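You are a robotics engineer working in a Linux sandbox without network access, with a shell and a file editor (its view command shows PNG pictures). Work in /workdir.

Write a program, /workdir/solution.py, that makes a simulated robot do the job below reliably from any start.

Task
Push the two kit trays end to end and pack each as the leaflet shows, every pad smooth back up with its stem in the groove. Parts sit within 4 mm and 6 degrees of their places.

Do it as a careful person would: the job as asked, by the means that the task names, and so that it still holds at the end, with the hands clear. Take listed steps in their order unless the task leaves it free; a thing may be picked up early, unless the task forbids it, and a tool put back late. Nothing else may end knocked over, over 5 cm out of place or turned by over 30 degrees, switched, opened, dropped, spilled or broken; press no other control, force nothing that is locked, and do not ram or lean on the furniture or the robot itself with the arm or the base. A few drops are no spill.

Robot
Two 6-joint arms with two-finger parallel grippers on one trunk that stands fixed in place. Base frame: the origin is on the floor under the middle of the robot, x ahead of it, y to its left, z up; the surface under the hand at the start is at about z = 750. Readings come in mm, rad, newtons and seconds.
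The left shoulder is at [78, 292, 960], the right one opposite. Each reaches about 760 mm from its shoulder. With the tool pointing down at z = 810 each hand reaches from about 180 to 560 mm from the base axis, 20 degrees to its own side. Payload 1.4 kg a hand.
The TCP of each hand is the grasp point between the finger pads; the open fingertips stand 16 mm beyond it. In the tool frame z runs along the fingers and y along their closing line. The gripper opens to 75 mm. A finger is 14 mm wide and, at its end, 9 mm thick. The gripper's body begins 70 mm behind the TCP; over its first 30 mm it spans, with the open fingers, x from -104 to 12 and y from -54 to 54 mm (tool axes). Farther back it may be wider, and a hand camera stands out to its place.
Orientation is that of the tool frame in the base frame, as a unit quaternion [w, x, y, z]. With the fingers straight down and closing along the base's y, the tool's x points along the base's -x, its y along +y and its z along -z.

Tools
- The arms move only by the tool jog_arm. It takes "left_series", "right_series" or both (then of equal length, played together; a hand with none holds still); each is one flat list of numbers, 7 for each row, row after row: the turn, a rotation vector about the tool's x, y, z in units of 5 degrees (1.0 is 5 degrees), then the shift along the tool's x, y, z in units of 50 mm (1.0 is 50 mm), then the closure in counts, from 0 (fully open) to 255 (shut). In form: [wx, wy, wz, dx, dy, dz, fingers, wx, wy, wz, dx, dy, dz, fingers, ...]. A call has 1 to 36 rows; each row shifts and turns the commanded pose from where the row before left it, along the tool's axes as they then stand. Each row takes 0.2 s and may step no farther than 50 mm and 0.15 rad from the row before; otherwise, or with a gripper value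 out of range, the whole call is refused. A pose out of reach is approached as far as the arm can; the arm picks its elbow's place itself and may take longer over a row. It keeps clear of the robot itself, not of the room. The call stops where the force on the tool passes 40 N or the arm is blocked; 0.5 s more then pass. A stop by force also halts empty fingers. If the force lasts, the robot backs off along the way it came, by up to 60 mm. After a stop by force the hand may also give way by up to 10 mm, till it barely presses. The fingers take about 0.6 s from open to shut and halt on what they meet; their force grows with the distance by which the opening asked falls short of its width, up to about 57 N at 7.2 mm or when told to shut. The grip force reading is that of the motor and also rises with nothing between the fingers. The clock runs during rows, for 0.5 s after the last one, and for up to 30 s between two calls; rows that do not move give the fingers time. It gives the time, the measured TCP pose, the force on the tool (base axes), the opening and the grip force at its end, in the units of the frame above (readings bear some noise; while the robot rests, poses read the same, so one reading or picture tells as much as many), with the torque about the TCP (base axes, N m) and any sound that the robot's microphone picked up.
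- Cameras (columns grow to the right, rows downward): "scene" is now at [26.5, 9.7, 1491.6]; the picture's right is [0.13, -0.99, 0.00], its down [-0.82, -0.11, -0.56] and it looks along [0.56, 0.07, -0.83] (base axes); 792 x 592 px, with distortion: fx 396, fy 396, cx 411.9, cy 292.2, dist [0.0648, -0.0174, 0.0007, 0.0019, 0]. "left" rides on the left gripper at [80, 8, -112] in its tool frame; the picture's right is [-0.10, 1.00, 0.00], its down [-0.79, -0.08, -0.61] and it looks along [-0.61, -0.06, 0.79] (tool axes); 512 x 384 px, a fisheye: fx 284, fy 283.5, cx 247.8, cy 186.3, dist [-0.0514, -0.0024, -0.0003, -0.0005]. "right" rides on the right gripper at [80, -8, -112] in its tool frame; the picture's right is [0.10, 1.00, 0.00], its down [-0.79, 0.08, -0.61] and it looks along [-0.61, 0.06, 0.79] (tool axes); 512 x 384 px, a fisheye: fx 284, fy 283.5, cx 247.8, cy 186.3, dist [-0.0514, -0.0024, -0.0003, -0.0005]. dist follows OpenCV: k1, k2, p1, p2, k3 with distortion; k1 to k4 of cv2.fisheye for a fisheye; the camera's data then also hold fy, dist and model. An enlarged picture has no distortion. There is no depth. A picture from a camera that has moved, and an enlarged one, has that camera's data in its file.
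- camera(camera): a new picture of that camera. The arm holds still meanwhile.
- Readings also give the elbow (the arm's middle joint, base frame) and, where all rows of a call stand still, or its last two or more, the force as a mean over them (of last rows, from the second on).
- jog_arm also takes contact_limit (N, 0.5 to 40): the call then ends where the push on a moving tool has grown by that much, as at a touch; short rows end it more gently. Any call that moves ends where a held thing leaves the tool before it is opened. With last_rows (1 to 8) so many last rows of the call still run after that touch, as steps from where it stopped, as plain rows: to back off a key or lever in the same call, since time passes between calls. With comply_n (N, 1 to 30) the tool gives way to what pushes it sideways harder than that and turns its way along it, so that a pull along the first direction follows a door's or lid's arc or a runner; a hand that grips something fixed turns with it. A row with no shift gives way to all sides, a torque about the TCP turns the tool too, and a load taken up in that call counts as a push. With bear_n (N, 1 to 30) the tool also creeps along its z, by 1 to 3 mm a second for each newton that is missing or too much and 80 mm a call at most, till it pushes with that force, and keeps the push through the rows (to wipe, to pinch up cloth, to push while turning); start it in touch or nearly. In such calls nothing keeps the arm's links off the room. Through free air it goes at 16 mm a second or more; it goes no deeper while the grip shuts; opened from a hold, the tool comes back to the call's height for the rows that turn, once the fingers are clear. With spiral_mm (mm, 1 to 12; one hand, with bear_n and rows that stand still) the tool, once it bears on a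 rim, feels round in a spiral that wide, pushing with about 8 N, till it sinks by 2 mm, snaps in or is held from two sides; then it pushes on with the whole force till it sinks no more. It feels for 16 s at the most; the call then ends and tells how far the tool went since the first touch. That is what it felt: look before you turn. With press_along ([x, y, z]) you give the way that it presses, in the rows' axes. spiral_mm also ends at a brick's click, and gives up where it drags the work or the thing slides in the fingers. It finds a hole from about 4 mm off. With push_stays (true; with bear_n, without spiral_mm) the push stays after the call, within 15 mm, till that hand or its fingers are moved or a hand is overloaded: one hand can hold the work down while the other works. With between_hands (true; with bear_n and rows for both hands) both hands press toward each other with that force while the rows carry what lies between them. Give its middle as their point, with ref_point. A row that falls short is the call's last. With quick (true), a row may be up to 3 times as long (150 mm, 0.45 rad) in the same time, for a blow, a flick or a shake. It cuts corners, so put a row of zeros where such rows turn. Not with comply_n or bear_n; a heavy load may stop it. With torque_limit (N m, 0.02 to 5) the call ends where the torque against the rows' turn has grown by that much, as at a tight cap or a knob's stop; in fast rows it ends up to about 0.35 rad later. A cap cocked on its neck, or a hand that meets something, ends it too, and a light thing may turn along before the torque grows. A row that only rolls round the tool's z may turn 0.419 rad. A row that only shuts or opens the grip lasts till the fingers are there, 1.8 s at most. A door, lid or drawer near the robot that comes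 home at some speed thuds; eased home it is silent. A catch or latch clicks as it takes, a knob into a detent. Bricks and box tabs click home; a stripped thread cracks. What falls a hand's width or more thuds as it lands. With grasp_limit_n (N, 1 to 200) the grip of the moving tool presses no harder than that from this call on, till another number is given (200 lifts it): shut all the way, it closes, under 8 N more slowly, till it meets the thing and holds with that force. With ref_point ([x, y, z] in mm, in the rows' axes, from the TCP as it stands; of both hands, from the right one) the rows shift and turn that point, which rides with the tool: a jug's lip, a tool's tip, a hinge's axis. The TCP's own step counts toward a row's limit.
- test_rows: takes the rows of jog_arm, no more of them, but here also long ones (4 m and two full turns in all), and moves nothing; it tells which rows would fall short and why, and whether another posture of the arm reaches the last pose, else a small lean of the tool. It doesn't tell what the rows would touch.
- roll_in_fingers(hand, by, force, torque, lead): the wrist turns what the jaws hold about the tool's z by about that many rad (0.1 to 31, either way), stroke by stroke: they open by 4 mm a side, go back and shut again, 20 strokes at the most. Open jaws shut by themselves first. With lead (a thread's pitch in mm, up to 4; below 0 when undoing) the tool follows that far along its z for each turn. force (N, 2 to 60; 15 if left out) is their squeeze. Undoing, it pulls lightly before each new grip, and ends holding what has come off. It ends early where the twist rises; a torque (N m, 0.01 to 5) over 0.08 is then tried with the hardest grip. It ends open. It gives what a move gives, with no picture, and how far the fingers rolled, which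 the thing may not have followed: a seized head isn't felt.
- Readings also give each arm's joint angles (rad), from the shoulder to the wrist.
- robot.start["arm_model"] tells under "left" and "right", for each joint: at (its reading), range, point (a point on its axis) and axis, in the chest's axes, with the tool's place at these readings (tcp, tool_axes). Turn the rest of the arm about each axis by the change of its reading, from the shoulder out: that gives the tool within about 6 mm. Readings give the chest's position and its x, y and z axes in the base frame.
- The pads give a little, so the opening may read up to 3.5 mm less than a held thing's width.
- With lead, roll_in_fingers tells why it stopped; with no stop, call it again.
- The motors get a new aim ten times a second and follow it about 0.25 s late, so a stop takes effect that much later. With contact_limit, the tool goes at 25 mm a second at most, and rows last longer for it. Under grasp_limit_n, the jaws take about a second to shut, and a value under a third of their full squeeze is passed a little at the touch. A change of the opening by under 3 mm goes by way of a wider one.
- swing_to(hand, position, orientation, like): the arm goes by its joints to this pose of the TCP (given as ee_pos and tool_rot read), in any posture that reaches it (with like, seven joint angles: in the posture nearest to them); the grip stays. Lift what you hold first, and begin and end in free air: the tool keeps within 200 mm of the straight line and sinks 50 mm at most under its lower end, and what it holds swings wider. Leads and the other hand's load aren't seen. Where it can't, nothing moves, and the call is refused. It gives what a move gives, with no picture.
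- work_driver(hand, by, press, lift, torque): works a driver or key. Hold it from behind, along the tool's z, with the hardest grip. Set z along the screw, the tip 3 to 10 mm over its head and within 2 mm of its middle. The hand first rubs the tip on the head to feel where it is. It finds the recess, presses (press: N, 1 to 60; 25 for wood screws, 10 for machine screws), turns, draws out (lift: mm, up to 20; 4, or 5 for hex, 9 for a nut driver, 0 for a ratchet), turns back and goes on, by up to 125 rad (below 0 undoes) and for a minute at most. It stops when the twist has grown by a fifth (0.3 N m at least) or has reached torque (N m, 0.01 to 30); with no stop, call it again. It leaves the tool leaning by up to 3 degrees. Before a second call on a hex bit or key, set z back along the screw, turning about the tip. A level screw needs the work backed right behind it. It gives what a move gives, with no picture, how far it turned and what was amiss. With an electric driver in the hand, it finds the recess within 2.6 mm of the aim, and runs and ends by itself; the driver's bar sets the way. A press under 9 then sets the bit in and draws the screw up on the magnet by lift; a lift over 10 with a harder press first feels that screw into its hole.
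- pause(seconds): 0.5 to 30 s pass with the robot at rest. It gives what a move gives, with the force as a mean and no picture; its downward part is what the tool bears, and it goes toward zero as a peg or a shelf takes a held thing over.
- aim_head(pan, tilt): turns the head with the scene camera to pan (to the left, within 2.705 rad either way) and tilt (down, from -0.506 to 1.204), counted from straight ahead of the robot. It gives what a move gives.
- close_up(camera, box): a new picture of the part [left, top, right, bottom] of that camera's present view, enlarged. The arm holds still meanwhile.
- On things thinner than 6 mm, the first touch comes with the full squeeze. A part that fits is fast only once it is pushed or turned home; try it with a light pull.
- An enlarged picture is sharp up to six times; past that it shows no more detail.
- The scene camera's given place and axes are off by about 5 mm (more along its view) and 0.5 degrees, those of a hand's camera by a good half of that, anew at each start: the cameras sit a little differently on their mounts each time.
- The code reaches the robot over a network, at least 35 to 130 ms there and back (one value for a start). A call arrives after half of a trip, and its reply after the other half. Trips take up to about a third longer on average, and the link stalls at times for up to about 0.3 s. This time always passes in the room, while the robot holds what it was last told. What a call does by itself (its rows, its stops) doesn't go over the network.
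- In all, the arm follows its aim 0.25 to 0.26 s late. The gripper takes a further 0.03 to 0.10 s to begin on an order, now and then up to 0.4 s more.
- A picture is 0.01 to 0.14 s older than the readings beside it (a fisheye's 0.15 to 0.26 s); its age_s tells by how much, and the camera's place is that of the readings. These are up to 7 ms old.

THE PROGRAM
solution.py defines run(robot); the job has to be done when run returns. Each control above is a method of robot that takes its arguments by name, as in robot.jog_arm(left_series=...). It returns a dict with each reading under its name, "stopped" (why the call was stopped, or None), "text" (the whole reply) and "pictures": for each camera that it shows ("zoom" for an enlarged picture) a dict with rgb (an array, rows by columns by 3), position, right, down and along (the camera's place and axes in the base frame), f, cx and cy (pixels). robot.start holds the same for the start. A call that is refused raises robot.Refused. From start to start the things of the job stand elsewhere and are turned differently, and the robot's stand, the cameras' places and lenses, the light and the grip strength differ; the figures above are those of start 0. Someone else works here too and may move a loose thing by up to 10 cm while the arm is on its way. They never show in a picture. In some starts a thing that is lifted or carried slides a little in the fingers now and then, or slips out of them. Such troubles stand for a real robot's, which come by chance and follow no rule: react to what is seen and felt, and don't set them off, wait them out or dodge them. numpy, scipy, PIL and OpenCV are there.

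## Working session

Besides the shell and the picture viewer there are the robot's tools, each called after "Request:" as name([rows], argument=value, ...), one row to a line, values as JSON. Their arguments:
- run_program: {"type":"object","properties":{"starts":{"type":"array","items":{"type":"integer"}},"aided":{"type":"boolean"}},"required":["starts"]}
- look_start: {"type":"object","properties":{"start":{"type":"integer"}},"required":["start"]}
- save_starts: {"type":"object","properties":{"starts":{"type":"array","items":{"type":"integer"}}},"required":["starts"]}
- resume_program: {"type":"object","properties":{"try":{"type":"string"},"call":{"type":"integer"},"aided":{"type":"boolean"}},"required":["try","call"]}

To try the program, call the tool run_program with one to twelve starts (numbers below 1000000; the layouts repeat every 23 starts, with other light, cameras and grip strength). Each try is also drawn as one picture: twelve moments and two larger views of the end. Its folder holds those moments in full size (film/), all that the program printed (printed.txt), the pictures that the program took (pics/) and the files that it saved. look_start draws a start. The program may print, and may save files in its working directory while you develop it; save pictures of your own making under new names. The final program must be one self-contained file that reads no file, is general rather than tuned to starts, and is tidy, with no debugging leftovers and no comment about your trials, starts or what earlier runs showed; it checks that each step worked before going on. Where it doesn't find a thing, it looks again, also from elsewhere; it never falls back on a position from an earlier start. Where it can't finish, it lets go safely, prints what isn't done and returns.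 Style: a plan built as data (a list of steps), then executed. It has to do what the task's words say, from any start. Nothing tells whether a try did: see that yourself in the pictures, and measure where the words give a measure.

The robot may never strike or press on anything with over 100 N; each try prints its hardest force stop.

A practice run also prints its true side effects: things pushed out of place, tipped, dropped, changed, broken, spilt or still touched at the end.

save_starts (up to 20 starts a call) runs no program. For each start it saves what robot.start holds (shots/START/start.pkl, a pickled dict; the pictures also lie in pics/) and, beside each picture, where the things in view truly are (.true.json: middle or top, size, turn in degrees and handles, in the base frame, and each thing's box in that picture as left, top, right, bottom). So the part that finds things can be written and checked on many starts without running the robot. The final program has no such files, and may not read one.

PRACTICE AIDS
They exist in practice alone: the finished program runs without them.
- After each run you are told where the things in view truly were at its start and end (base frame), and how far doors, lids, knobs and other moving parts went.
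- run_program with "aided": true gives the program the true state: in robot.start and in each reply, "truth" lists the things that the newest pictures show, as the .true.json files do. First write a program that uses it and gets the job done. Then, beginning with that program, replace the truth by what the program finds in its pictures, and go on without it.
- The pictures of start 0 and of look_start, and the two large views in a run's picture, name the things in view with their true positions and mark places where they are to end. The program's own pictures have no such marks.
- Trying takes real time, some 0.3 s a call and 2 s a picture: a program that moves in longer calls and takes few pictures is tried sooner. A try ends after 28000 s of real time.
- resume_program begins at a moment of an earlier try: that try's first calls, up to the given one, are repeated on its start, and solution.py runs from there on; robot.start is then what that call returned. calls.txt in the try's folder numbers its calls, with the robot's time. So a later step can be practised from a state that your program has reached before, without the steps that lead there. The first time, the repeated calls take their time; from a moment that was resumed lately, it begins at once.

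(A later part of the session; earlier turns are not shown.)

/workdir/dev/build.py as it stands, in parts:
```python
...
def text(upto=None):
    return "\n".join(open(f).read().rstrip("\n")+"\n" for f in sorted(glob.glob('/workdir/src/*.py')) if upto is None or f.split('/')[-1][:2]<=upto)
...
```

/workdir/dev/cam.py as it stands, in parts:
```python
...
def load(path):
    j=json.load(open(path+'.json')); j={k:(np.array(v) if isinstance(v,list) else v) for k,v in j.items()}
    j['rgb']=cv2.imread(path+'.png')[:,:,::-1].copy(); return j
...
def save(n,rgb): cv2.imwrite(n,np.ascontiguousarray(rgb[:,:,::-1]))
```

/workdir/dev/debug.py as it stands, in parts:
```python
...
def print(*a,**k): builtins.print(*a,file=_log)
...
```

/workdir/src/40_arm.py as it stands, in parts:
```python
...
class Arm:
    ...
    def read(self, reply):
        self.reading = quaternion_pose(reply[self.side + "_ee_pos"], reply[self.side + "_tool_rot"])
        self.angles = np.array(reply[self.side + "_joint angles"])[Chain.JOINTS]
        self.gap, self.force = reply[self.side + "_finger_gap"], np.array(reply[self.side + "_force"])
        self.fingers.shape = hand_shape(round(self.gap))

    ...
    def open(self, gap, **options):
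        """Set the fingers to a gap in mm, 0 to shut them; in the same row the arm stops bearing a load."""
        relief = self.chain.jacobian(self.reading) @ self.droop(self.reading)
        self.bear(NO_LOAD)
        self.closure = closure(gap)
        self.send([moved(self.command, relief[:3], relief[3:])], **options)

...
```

View /workdir/runs/086_start117/film.png

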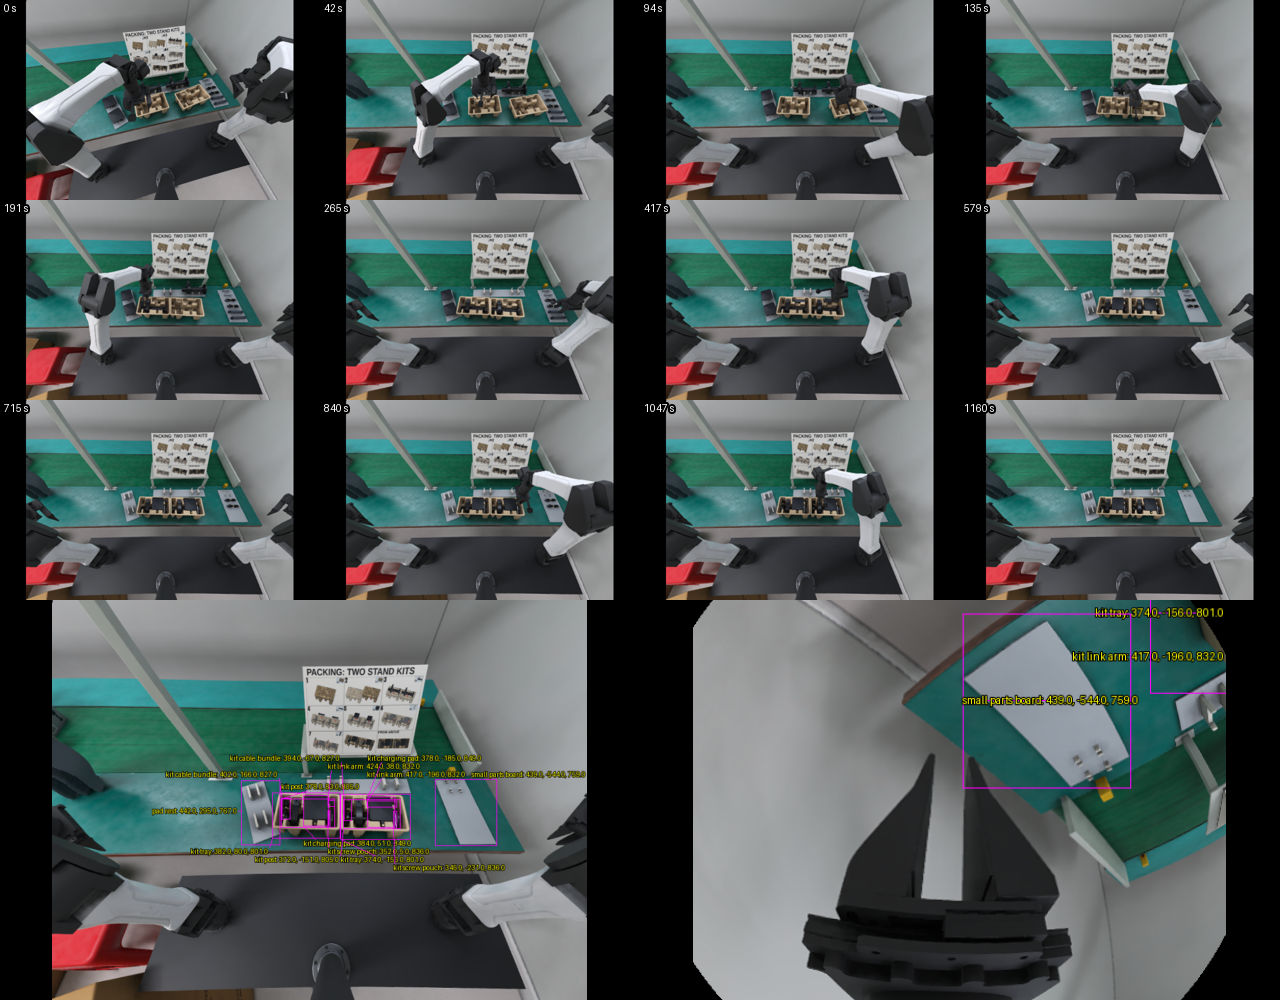

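```bash
cd /workdir; cat > /tmp/e86.txt <<'EOF'
112 379 133 805 0, 432 -146 832 -89, 388 103 849 -89, 357 52 836 2, 399 219 827 1, 387 -107 801 -89, 384 -104 805 0, 429 91 832 -89, 392 -135 849 -89, 361 -185 836 2, 402 -16 827 0, 383 130 801 -89
113 420 148 805 -1, 468 106 832 -91, 428 119 849 -90, 396 69 836 0, 440 234 827 1, 423 -91 801 -90, 422 -87 805 -1, 468 -131 832 -90, 427 -118 849 -90, 396 -167 835 1, 440 -3 827 0, 423 146 801 -90
114 436 111 805 -1, 480 -167 832 -91, 443 80 849 -91, 412 33 836 0, 458 194 827 1, 436 -126 801 -91, 433 -121 805 -1, 483 67 832 -91, 439 -155 849 -91, 409 -202 836 -1, 454 -40 827 1, 440 109 801 -91
115 411 149 805 1, 463 -129 832 -89, 420 119 849 -90, 388 69 836 0, 430 234 827 2, 418 -89 801 -89, 417 -85 805 1, 459 105 832 -89, 424 -116 849 -89, 393 -167 835 3, 433 0 827 1, 414 146 801 -89
116 385 134 805 -1, 431 -143 832 -90, 393 103 849 -90, 361 55 837 1, 406 219 827 1, 388 -104 801 -90, 387 -100 805 -1, 433 91 832 -90, 391 -132 849 -90, 360 -180 835 1, 405 -13 827 0, 389 131 801 -90
117 378 83 805 -3, 417 -196 832 -92, 384 51 849 -91, 352 5 836 -2, 402 166 827 0, 374 -156 801 -92, 372 -151 805 -2, 424 38 832 -92, 378 -185 849 -92, 345 -231 836 -1, 394 -67 827 -2, 382 80 801 -92
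118 420 116 805 -1, 464 -166 832 -90, 427 86 849 -90, 395 35 836 2, 438 -36 827 1, 421 -123 801 -90, 418 -121 805 0, 468 75 832 -91, 425 -152 849 -91, 393 -202 836 1, 440 200 827 -1, 422 114 801 -91
119 438 147 805 -1, 483 -132 832 -91, 444 118 849 -90, 411 71 836 -2, 456 234 828 -1, 438 -89 801 -90, 438 -85 805 0, 483 104 832 -90, 443 -117 849 -91, 411 -165 835 1, 456 -2 827 -1, 439 146 801 -90
120 337 108 805 -2, 374 -171 832 -92, 343 79 850 -91, 310 32 836 -2, 359 195 827 -2, 332 -129 801 -92, 328 -127 805 -2, 382 65 832 -92, 334 -157 849 -91, 302 -203 836 -2, 351 -44 827 -1, 339 108 801 -92
121 384 107 805 -2, 431 68 832 -91, 389 80 849 -91, 357 31 836 -1, 403 196 827 -2, 379 -130 801 -91, 377 -126 805 -2, 423 -172 832 -91, 384 -158 849 -91, 351 -207 836 0, 398 -43 827 -1, 385 107 801 -91
122 333 111 805 -2, 372 -171 832 -92, 340 80 849 -91, 307 34 836 -2, 356 196 827 -2, 329 -127 801 -92, 326 -122 805 -2, 380 66 832 -91, 333 -156 849 -92, 299 -202 836 -1, 350 -39 827 -3, 336 109 801 -92
123 379 112 805 0, 424 -161 832 -89, 383 85 849 -89, 352 37 835 -3, 395 202 828 1, 379 -123 801 -90, 378 -120 805 0, 423 73 832 -89, 384 -152 849 -90, 352 -201 836 3, 395 -34 827 2, 378 113 801 -89
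EOF
python - <<'EOF'
import numpy as np,glob,re
np.set_printoptions(precision=1,suppress=True,linewidth=200)
G={'post':(-2,2.3,55),'link':(44.7,-40.5,82),'pad':(3.7,-27.8,99),'pouch':(-27.3,-76.7,84.5),'cable':(16,88,77)}
K=['post','link','pad','pouch','cable','tray']*2
E={}
for l in open('/tmp/e86.txt'):
    v=l.replace(',',' ').split(); a=np.array(v[1:],float).reshape(12,4); T=sorted([a[5],a[11]],key=lambda t:t[1])
    def loc(t,p):
        h=np.radians(t[3]+90); d=p[:2]-t[:2]; return np.array([d[0]*np.cos(h)+d[1]*np.sin(h),-d[0]*np.sin(h)+d[1]*np.cos(h),p[2]-750])
    for k,p in zip(K,a):
        if k=='tray': continue
        i=min((0,1),key=lambda i:np.linalg.norm(loc(T[i],p)-G[k])); E.setdefault((k,'RL'[i]),[]).append(loc(T[i],p)-G[k])
for k,e in sorted(E.items()): e=np.array(e); print(k,'mean',e.mean(0),'sd',e.std(0))
P={'L':[],'R':[]}
for run in ('079','080','081','082','085'):
  for f in glob.glob(f'runs/{run}_*/log.txt'):
    t=open(f).read()
    for m in re.finditer(r'TRUE post tray (\S+) \[([^\]]*)\]',t): P['L' if float(m.group(1))>20 else 'R'].append(np.array(m.group(2).split(),float)-G['post'])
for s,e in P.items():
    e=np.array(e); d=np.linalg.norm(e,axis=1); print(s,len(e),e.mean(0),e.std(0),np.sort(d)[-5:],e[np.argsort(d)[-4:]].tolist().__repr__()[:0],e[np.argsort(d)[-4:],:2].round(1).tolist())
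EOF
for f in runs/08[125]_*/log.txt; do awk '/^== 3 /{f=1} /^== 4 /{f=0} f&&/(before|after|packed) post true/{gsub(/[][]/," "); printf "%s %s,%s ",substr($1,1,1),$4,$5} f&&/release at/{gsub(/[][,]/," "); printf "rel %s,%s ",$3,$4} f&&/MISFIT post/{gsub(/[][,]/," "); printf "seen %s,%s ",$4,$5} END{print ""}' $f; done | head -32
```

```text
('cable', 'L') mean [ 1.1 -0.3  0.2] sd [0.6 1.1 0.4]
('cable', 'R') mean [0.9 0.3 0. ] sd [0.6 1.6 0. ]
('link', 'L') mean [0.1 0.  0. ] sd [1.  1.2 0. ]
('link', 'R') mean [-0.4 -0.   0. ] sd [0.7 1.6 0. ]
('pad', 'L') mean [ 0.9 -0.2  0.1] sd [0.7 0.8 0.3]
('pad', 'R') mean [ 0.7 -0.4  0. ] sd [0.9 0.7 0. ]
('post', 'L') mean [-0.5 -0.7  0. ] sd [1.5 1.3 0. ]
('post', 'R') mean [-0.   1.4  0. ] sd [1.2 1.  0. ]
('pouch', 'L') mean [0.3 0.1 1.5] sd [0.7 1.1 0.4]
('pouch', 'R') mean [ 0.3 -0.   1.2] sd [0.7 1.1 0.5]
L 42 [-1.  -0.3  0. ] [1. 1. 0.] [2.4 2.4 2.4 2.5 3. ]  [[-2.0, -1.4], [-2.0, -1.4], [-1.0, -2.3], [-2.0, -2.3]]
R 48 [-0.7  1.   0. ] [1.4 1.3 0.1] [3.3 3.4 3.4 3.4 3.8]  [[-1.9, 2.8], [-1.9, 2.8], [3.0, 1.7], [-1.4, 3.5]]
rel -0.6,-0.6 b -3.,1.1 a -2.,1.1 seen -1.6,-0.6 p -2.,1.1 
rel -2.0,1.2 b -4.,3. a -4.,3. seen -3.2,1.5 p -4.,4. 
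rel -0.5,-0.0 b -5.,2.1 a -4.,2.1 seen -2.1,-1.0 p -4.,2.1 
rel -1.6,-0.8 b -4.,2. a -4.,2. seen -1.3,-0.8 p -4.,2. 
rel -0.7,0.6 b -4.9,3.1 a -2.9,3.1 seen -2.0,-0.1 p -2.9,3.1 
rel -0.2,0.2 b -3.,1.1 a -2.,0.1 seen -1.0,-2.0 p -2.,0.1 
rel 1.3,-0.0 b 0.,2. a 0.,2. seen 1.1,-0.4 p 0.,2. 
rel -1.5,-0.1 b -4.,3. a -4.,3. seen -1.5,0.1 p -3.,3. 
rel -0.2,-0.1 b -3.1,2.9 a -3.1,2.9 seen -1.7,0.1 p -3.1,2.9 
rel -0.2,-0.5 b -1.9,3.1 a -1.9,2.1 seen 0.2,-0.5 p -1.9,2.1 
rel -0.8,0.1 b -2.,2. a 0.,2. seen -0.0,-0.4 p 0.,2. 
rel -1.2,0.4 b -3.3,3.8 a -3.3,3.8 seen -2.0,1.0 p -3.3,3.8 
rel -0.9,-0.4 b -3.1,2.9 a -3.1,2.9 seen -2.2,-0.5 p -3.1,2.9 
rel -0.6,-0.5 b -4.,0.9 a -4.,0.9 seen -1.8,-1.2 p -4.,0.9 
rel -1.9,1.1 b -2.,2. a -2.,2. seen -0.3,-0.7 p -2.,2. 
rel -1.1,-0.7 b -4.,2.1 a -3.,1.1 seen -1.8,-1.3 p -3.,1.1 
rel -1.3,0.0 b -3.9,3.1 a -3.9,3.1 seen -2.5,0.1 p -3.9,3.1 
rel -2.2,-0.1 b -4.9,3.1 a -5.,2.1 seen -3.3,0.3 p -4.,2.1 
rel -2.5,0.4 b -4.,3. a -4.,3. seen -2.4,0.4 p -4.,3. 
rel -0.6,0.6 b -3.1,3.9 a -3.1,3.9 seen -1.1,1.2 p -3.1,3.9 
rel -0.4,-1.1 b -2.,2. a -1.,2. seen 0.7,-0.0 p -1.,2. 
rel -0.7,0.5 b -1.9,4. a -0.9,4. seen 0.2,0.5 p -0.9,4. 
rel -2.1,0.2 b -5.,1.1 a -5.,1.1 seen -3.5,-0.8 p -5.,1.1 
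rel -2.4,-0.4 b -5.,2.1 a -4.,1.1 seen -4.1,-1.0 p -4.,1.1 
rel -0.7,-1.1 b -4.,0.1 a -3.,0.1 seen -1.9,-2.2 p -3.,0.1 
rel 0.5,-0.0 b -3.,1.1 a -3.,1.1 seen -0.8,-1.8 p -2.,1.1 
rel 0.4,-0.5 b -3.,1.1 a -1.9,1.1 seen -1.1,-1.5 p -1.9,1.1 
rel -1.4,0.4 b -4.,2.1 a -4.,2.1 seen -2.0,-1.0 p -4.,2.1 
rel -0.8,-0.8 b -4.,1. a -4.,1. seen -2.0,-2.6 p -3.,1. 
rel -0.8,-0.1 b -3.,2.1 a -2.9,3.1 seen -1.3,0.3 p -2.9,3.1 
```

```bash
cd /workdir; cmp solution.py solution_v2.py && cmp solution.py runs/086_start123/solution.py && echo same; grep -nEi "truth|debug|open\(.*['\"]|pickle|imwrite|trial|start [0-9]|earlier run|TODO" solution.py | grep -v "arm.open" | head; grep -n "^import\|^from" solution.py | tr '\n' ' '; sed -n 1,14p solution.py; python - <<'EOF'
from PIL import Image, ImageDraw
import glob,json,numpy as np
W,H=640,300
im=Image.new('RGB',(W*3,H*4))
for i,s in enumerate(range(112,124)):
    fs=sorted(glob.glob(f'runs/086_start{s}/pics/*_zoom.json'),key=lambda f:int(f.split('/')[-1].split('_')[0]))
    f=[f for f in fs if json.load(open(f))['position'][2]>1300][-1]
    p=Image.open(f[:-4]+'png').convert('RGB'); w,h=p.size; p=p.resize((W,int(h*W/w))); t=max(0,(p.size[1]-H)//2); p=p.crop((0,t,W,t+H))
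    ImageDraw.Draw(p).text((3,3),str(s),fill=(255,0,0)); im.paste(p,((i%3)*W,(i//3)*H))
im.save('/tmp/m.png')
EOF
```

```text
same
6:import collections 7:import copy 8:import functools 9:import itertools 10:import math 11:import typing 13:import cv2 14:import numpy as np 15:from scipy.spatial import ConvexHull """Push two kit trays end to end and pack each with a post, a link arm, a pad, a screw pouch and a cable.

Things are found by fitting their outlines to pictures. The same pictures tell how far the soft arms and the
cameras are from their readings. The job itself is the list PLAN at the end. Lengths are in mm.
"""
import collections
import copy
import functools
import itertools
import math
import typing

import cv2
import numpy as np
```

View /tmp/m.png

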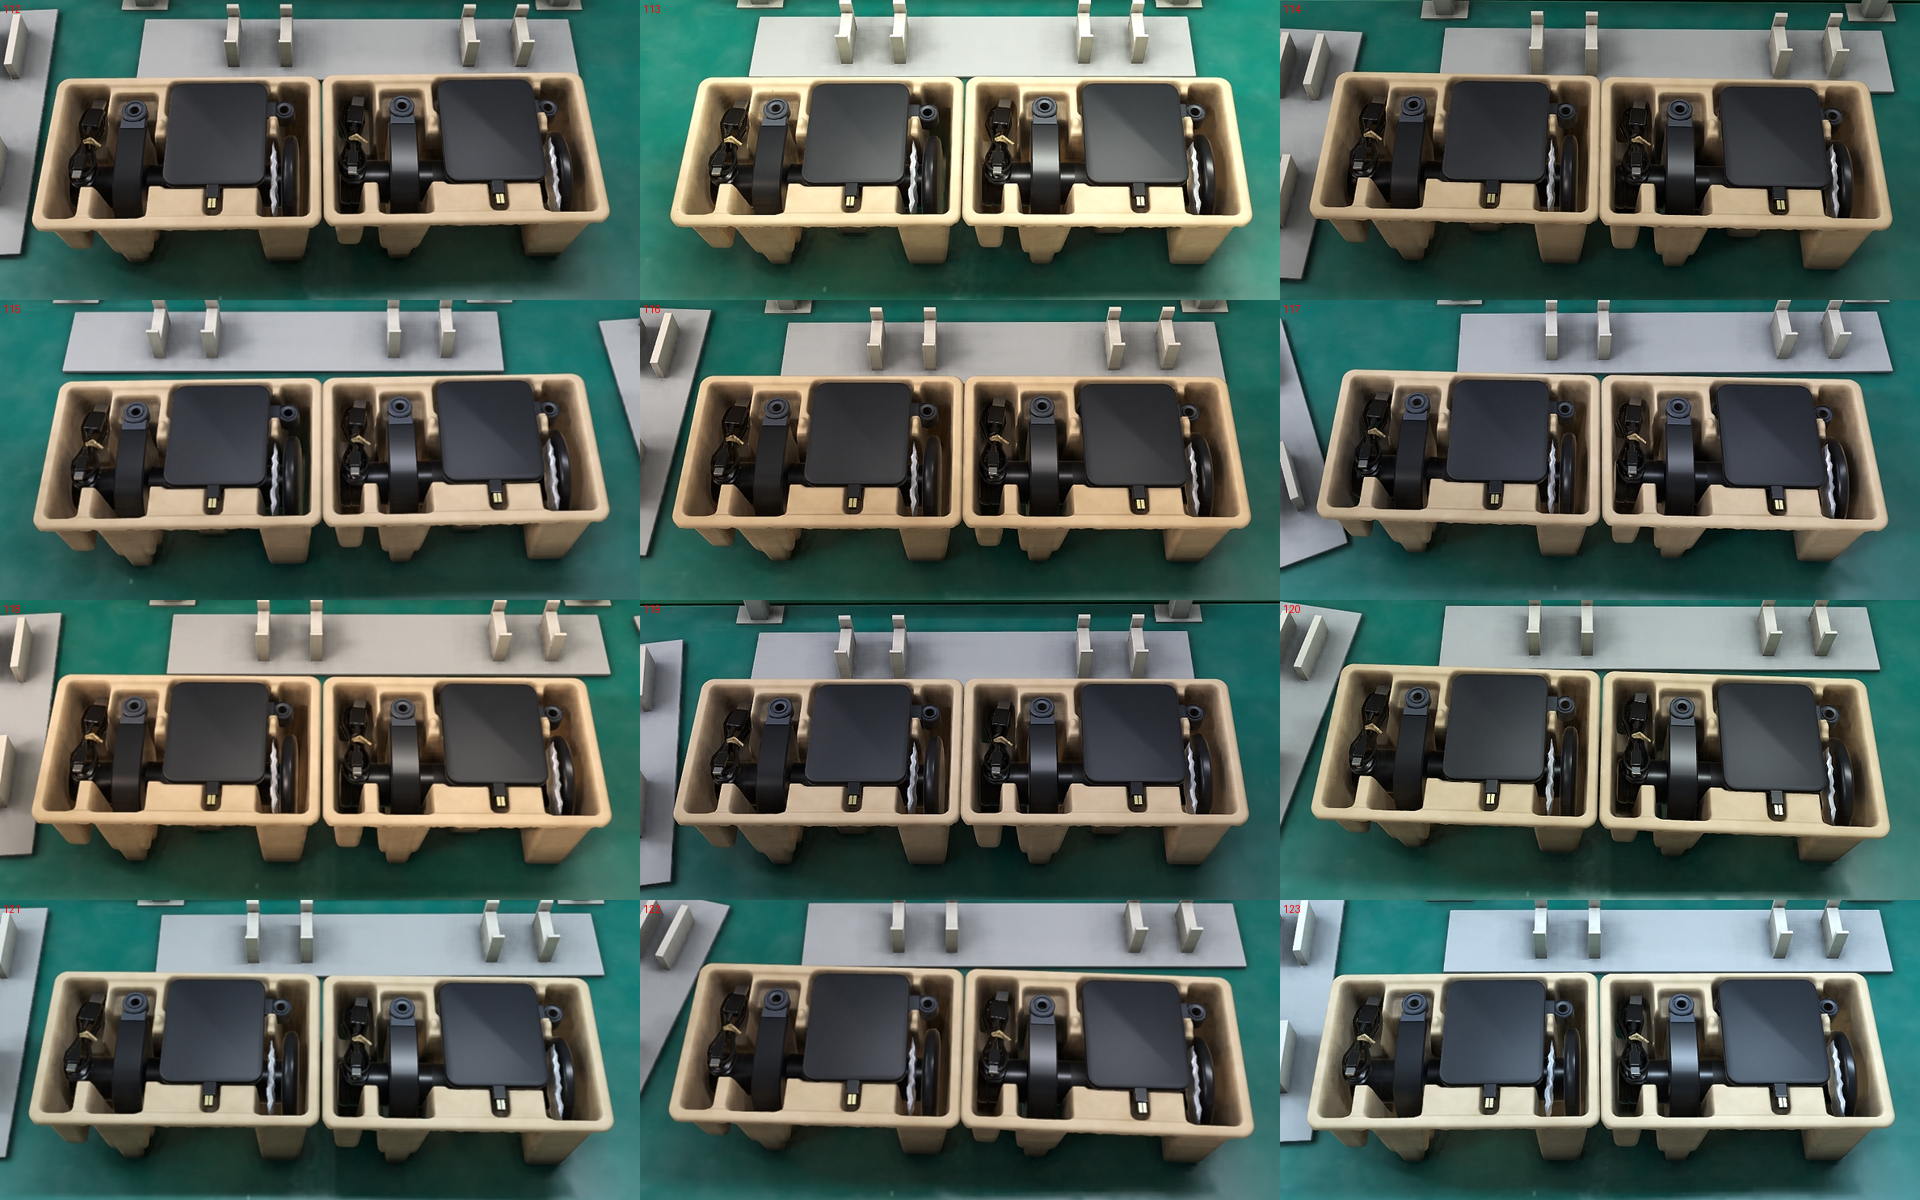

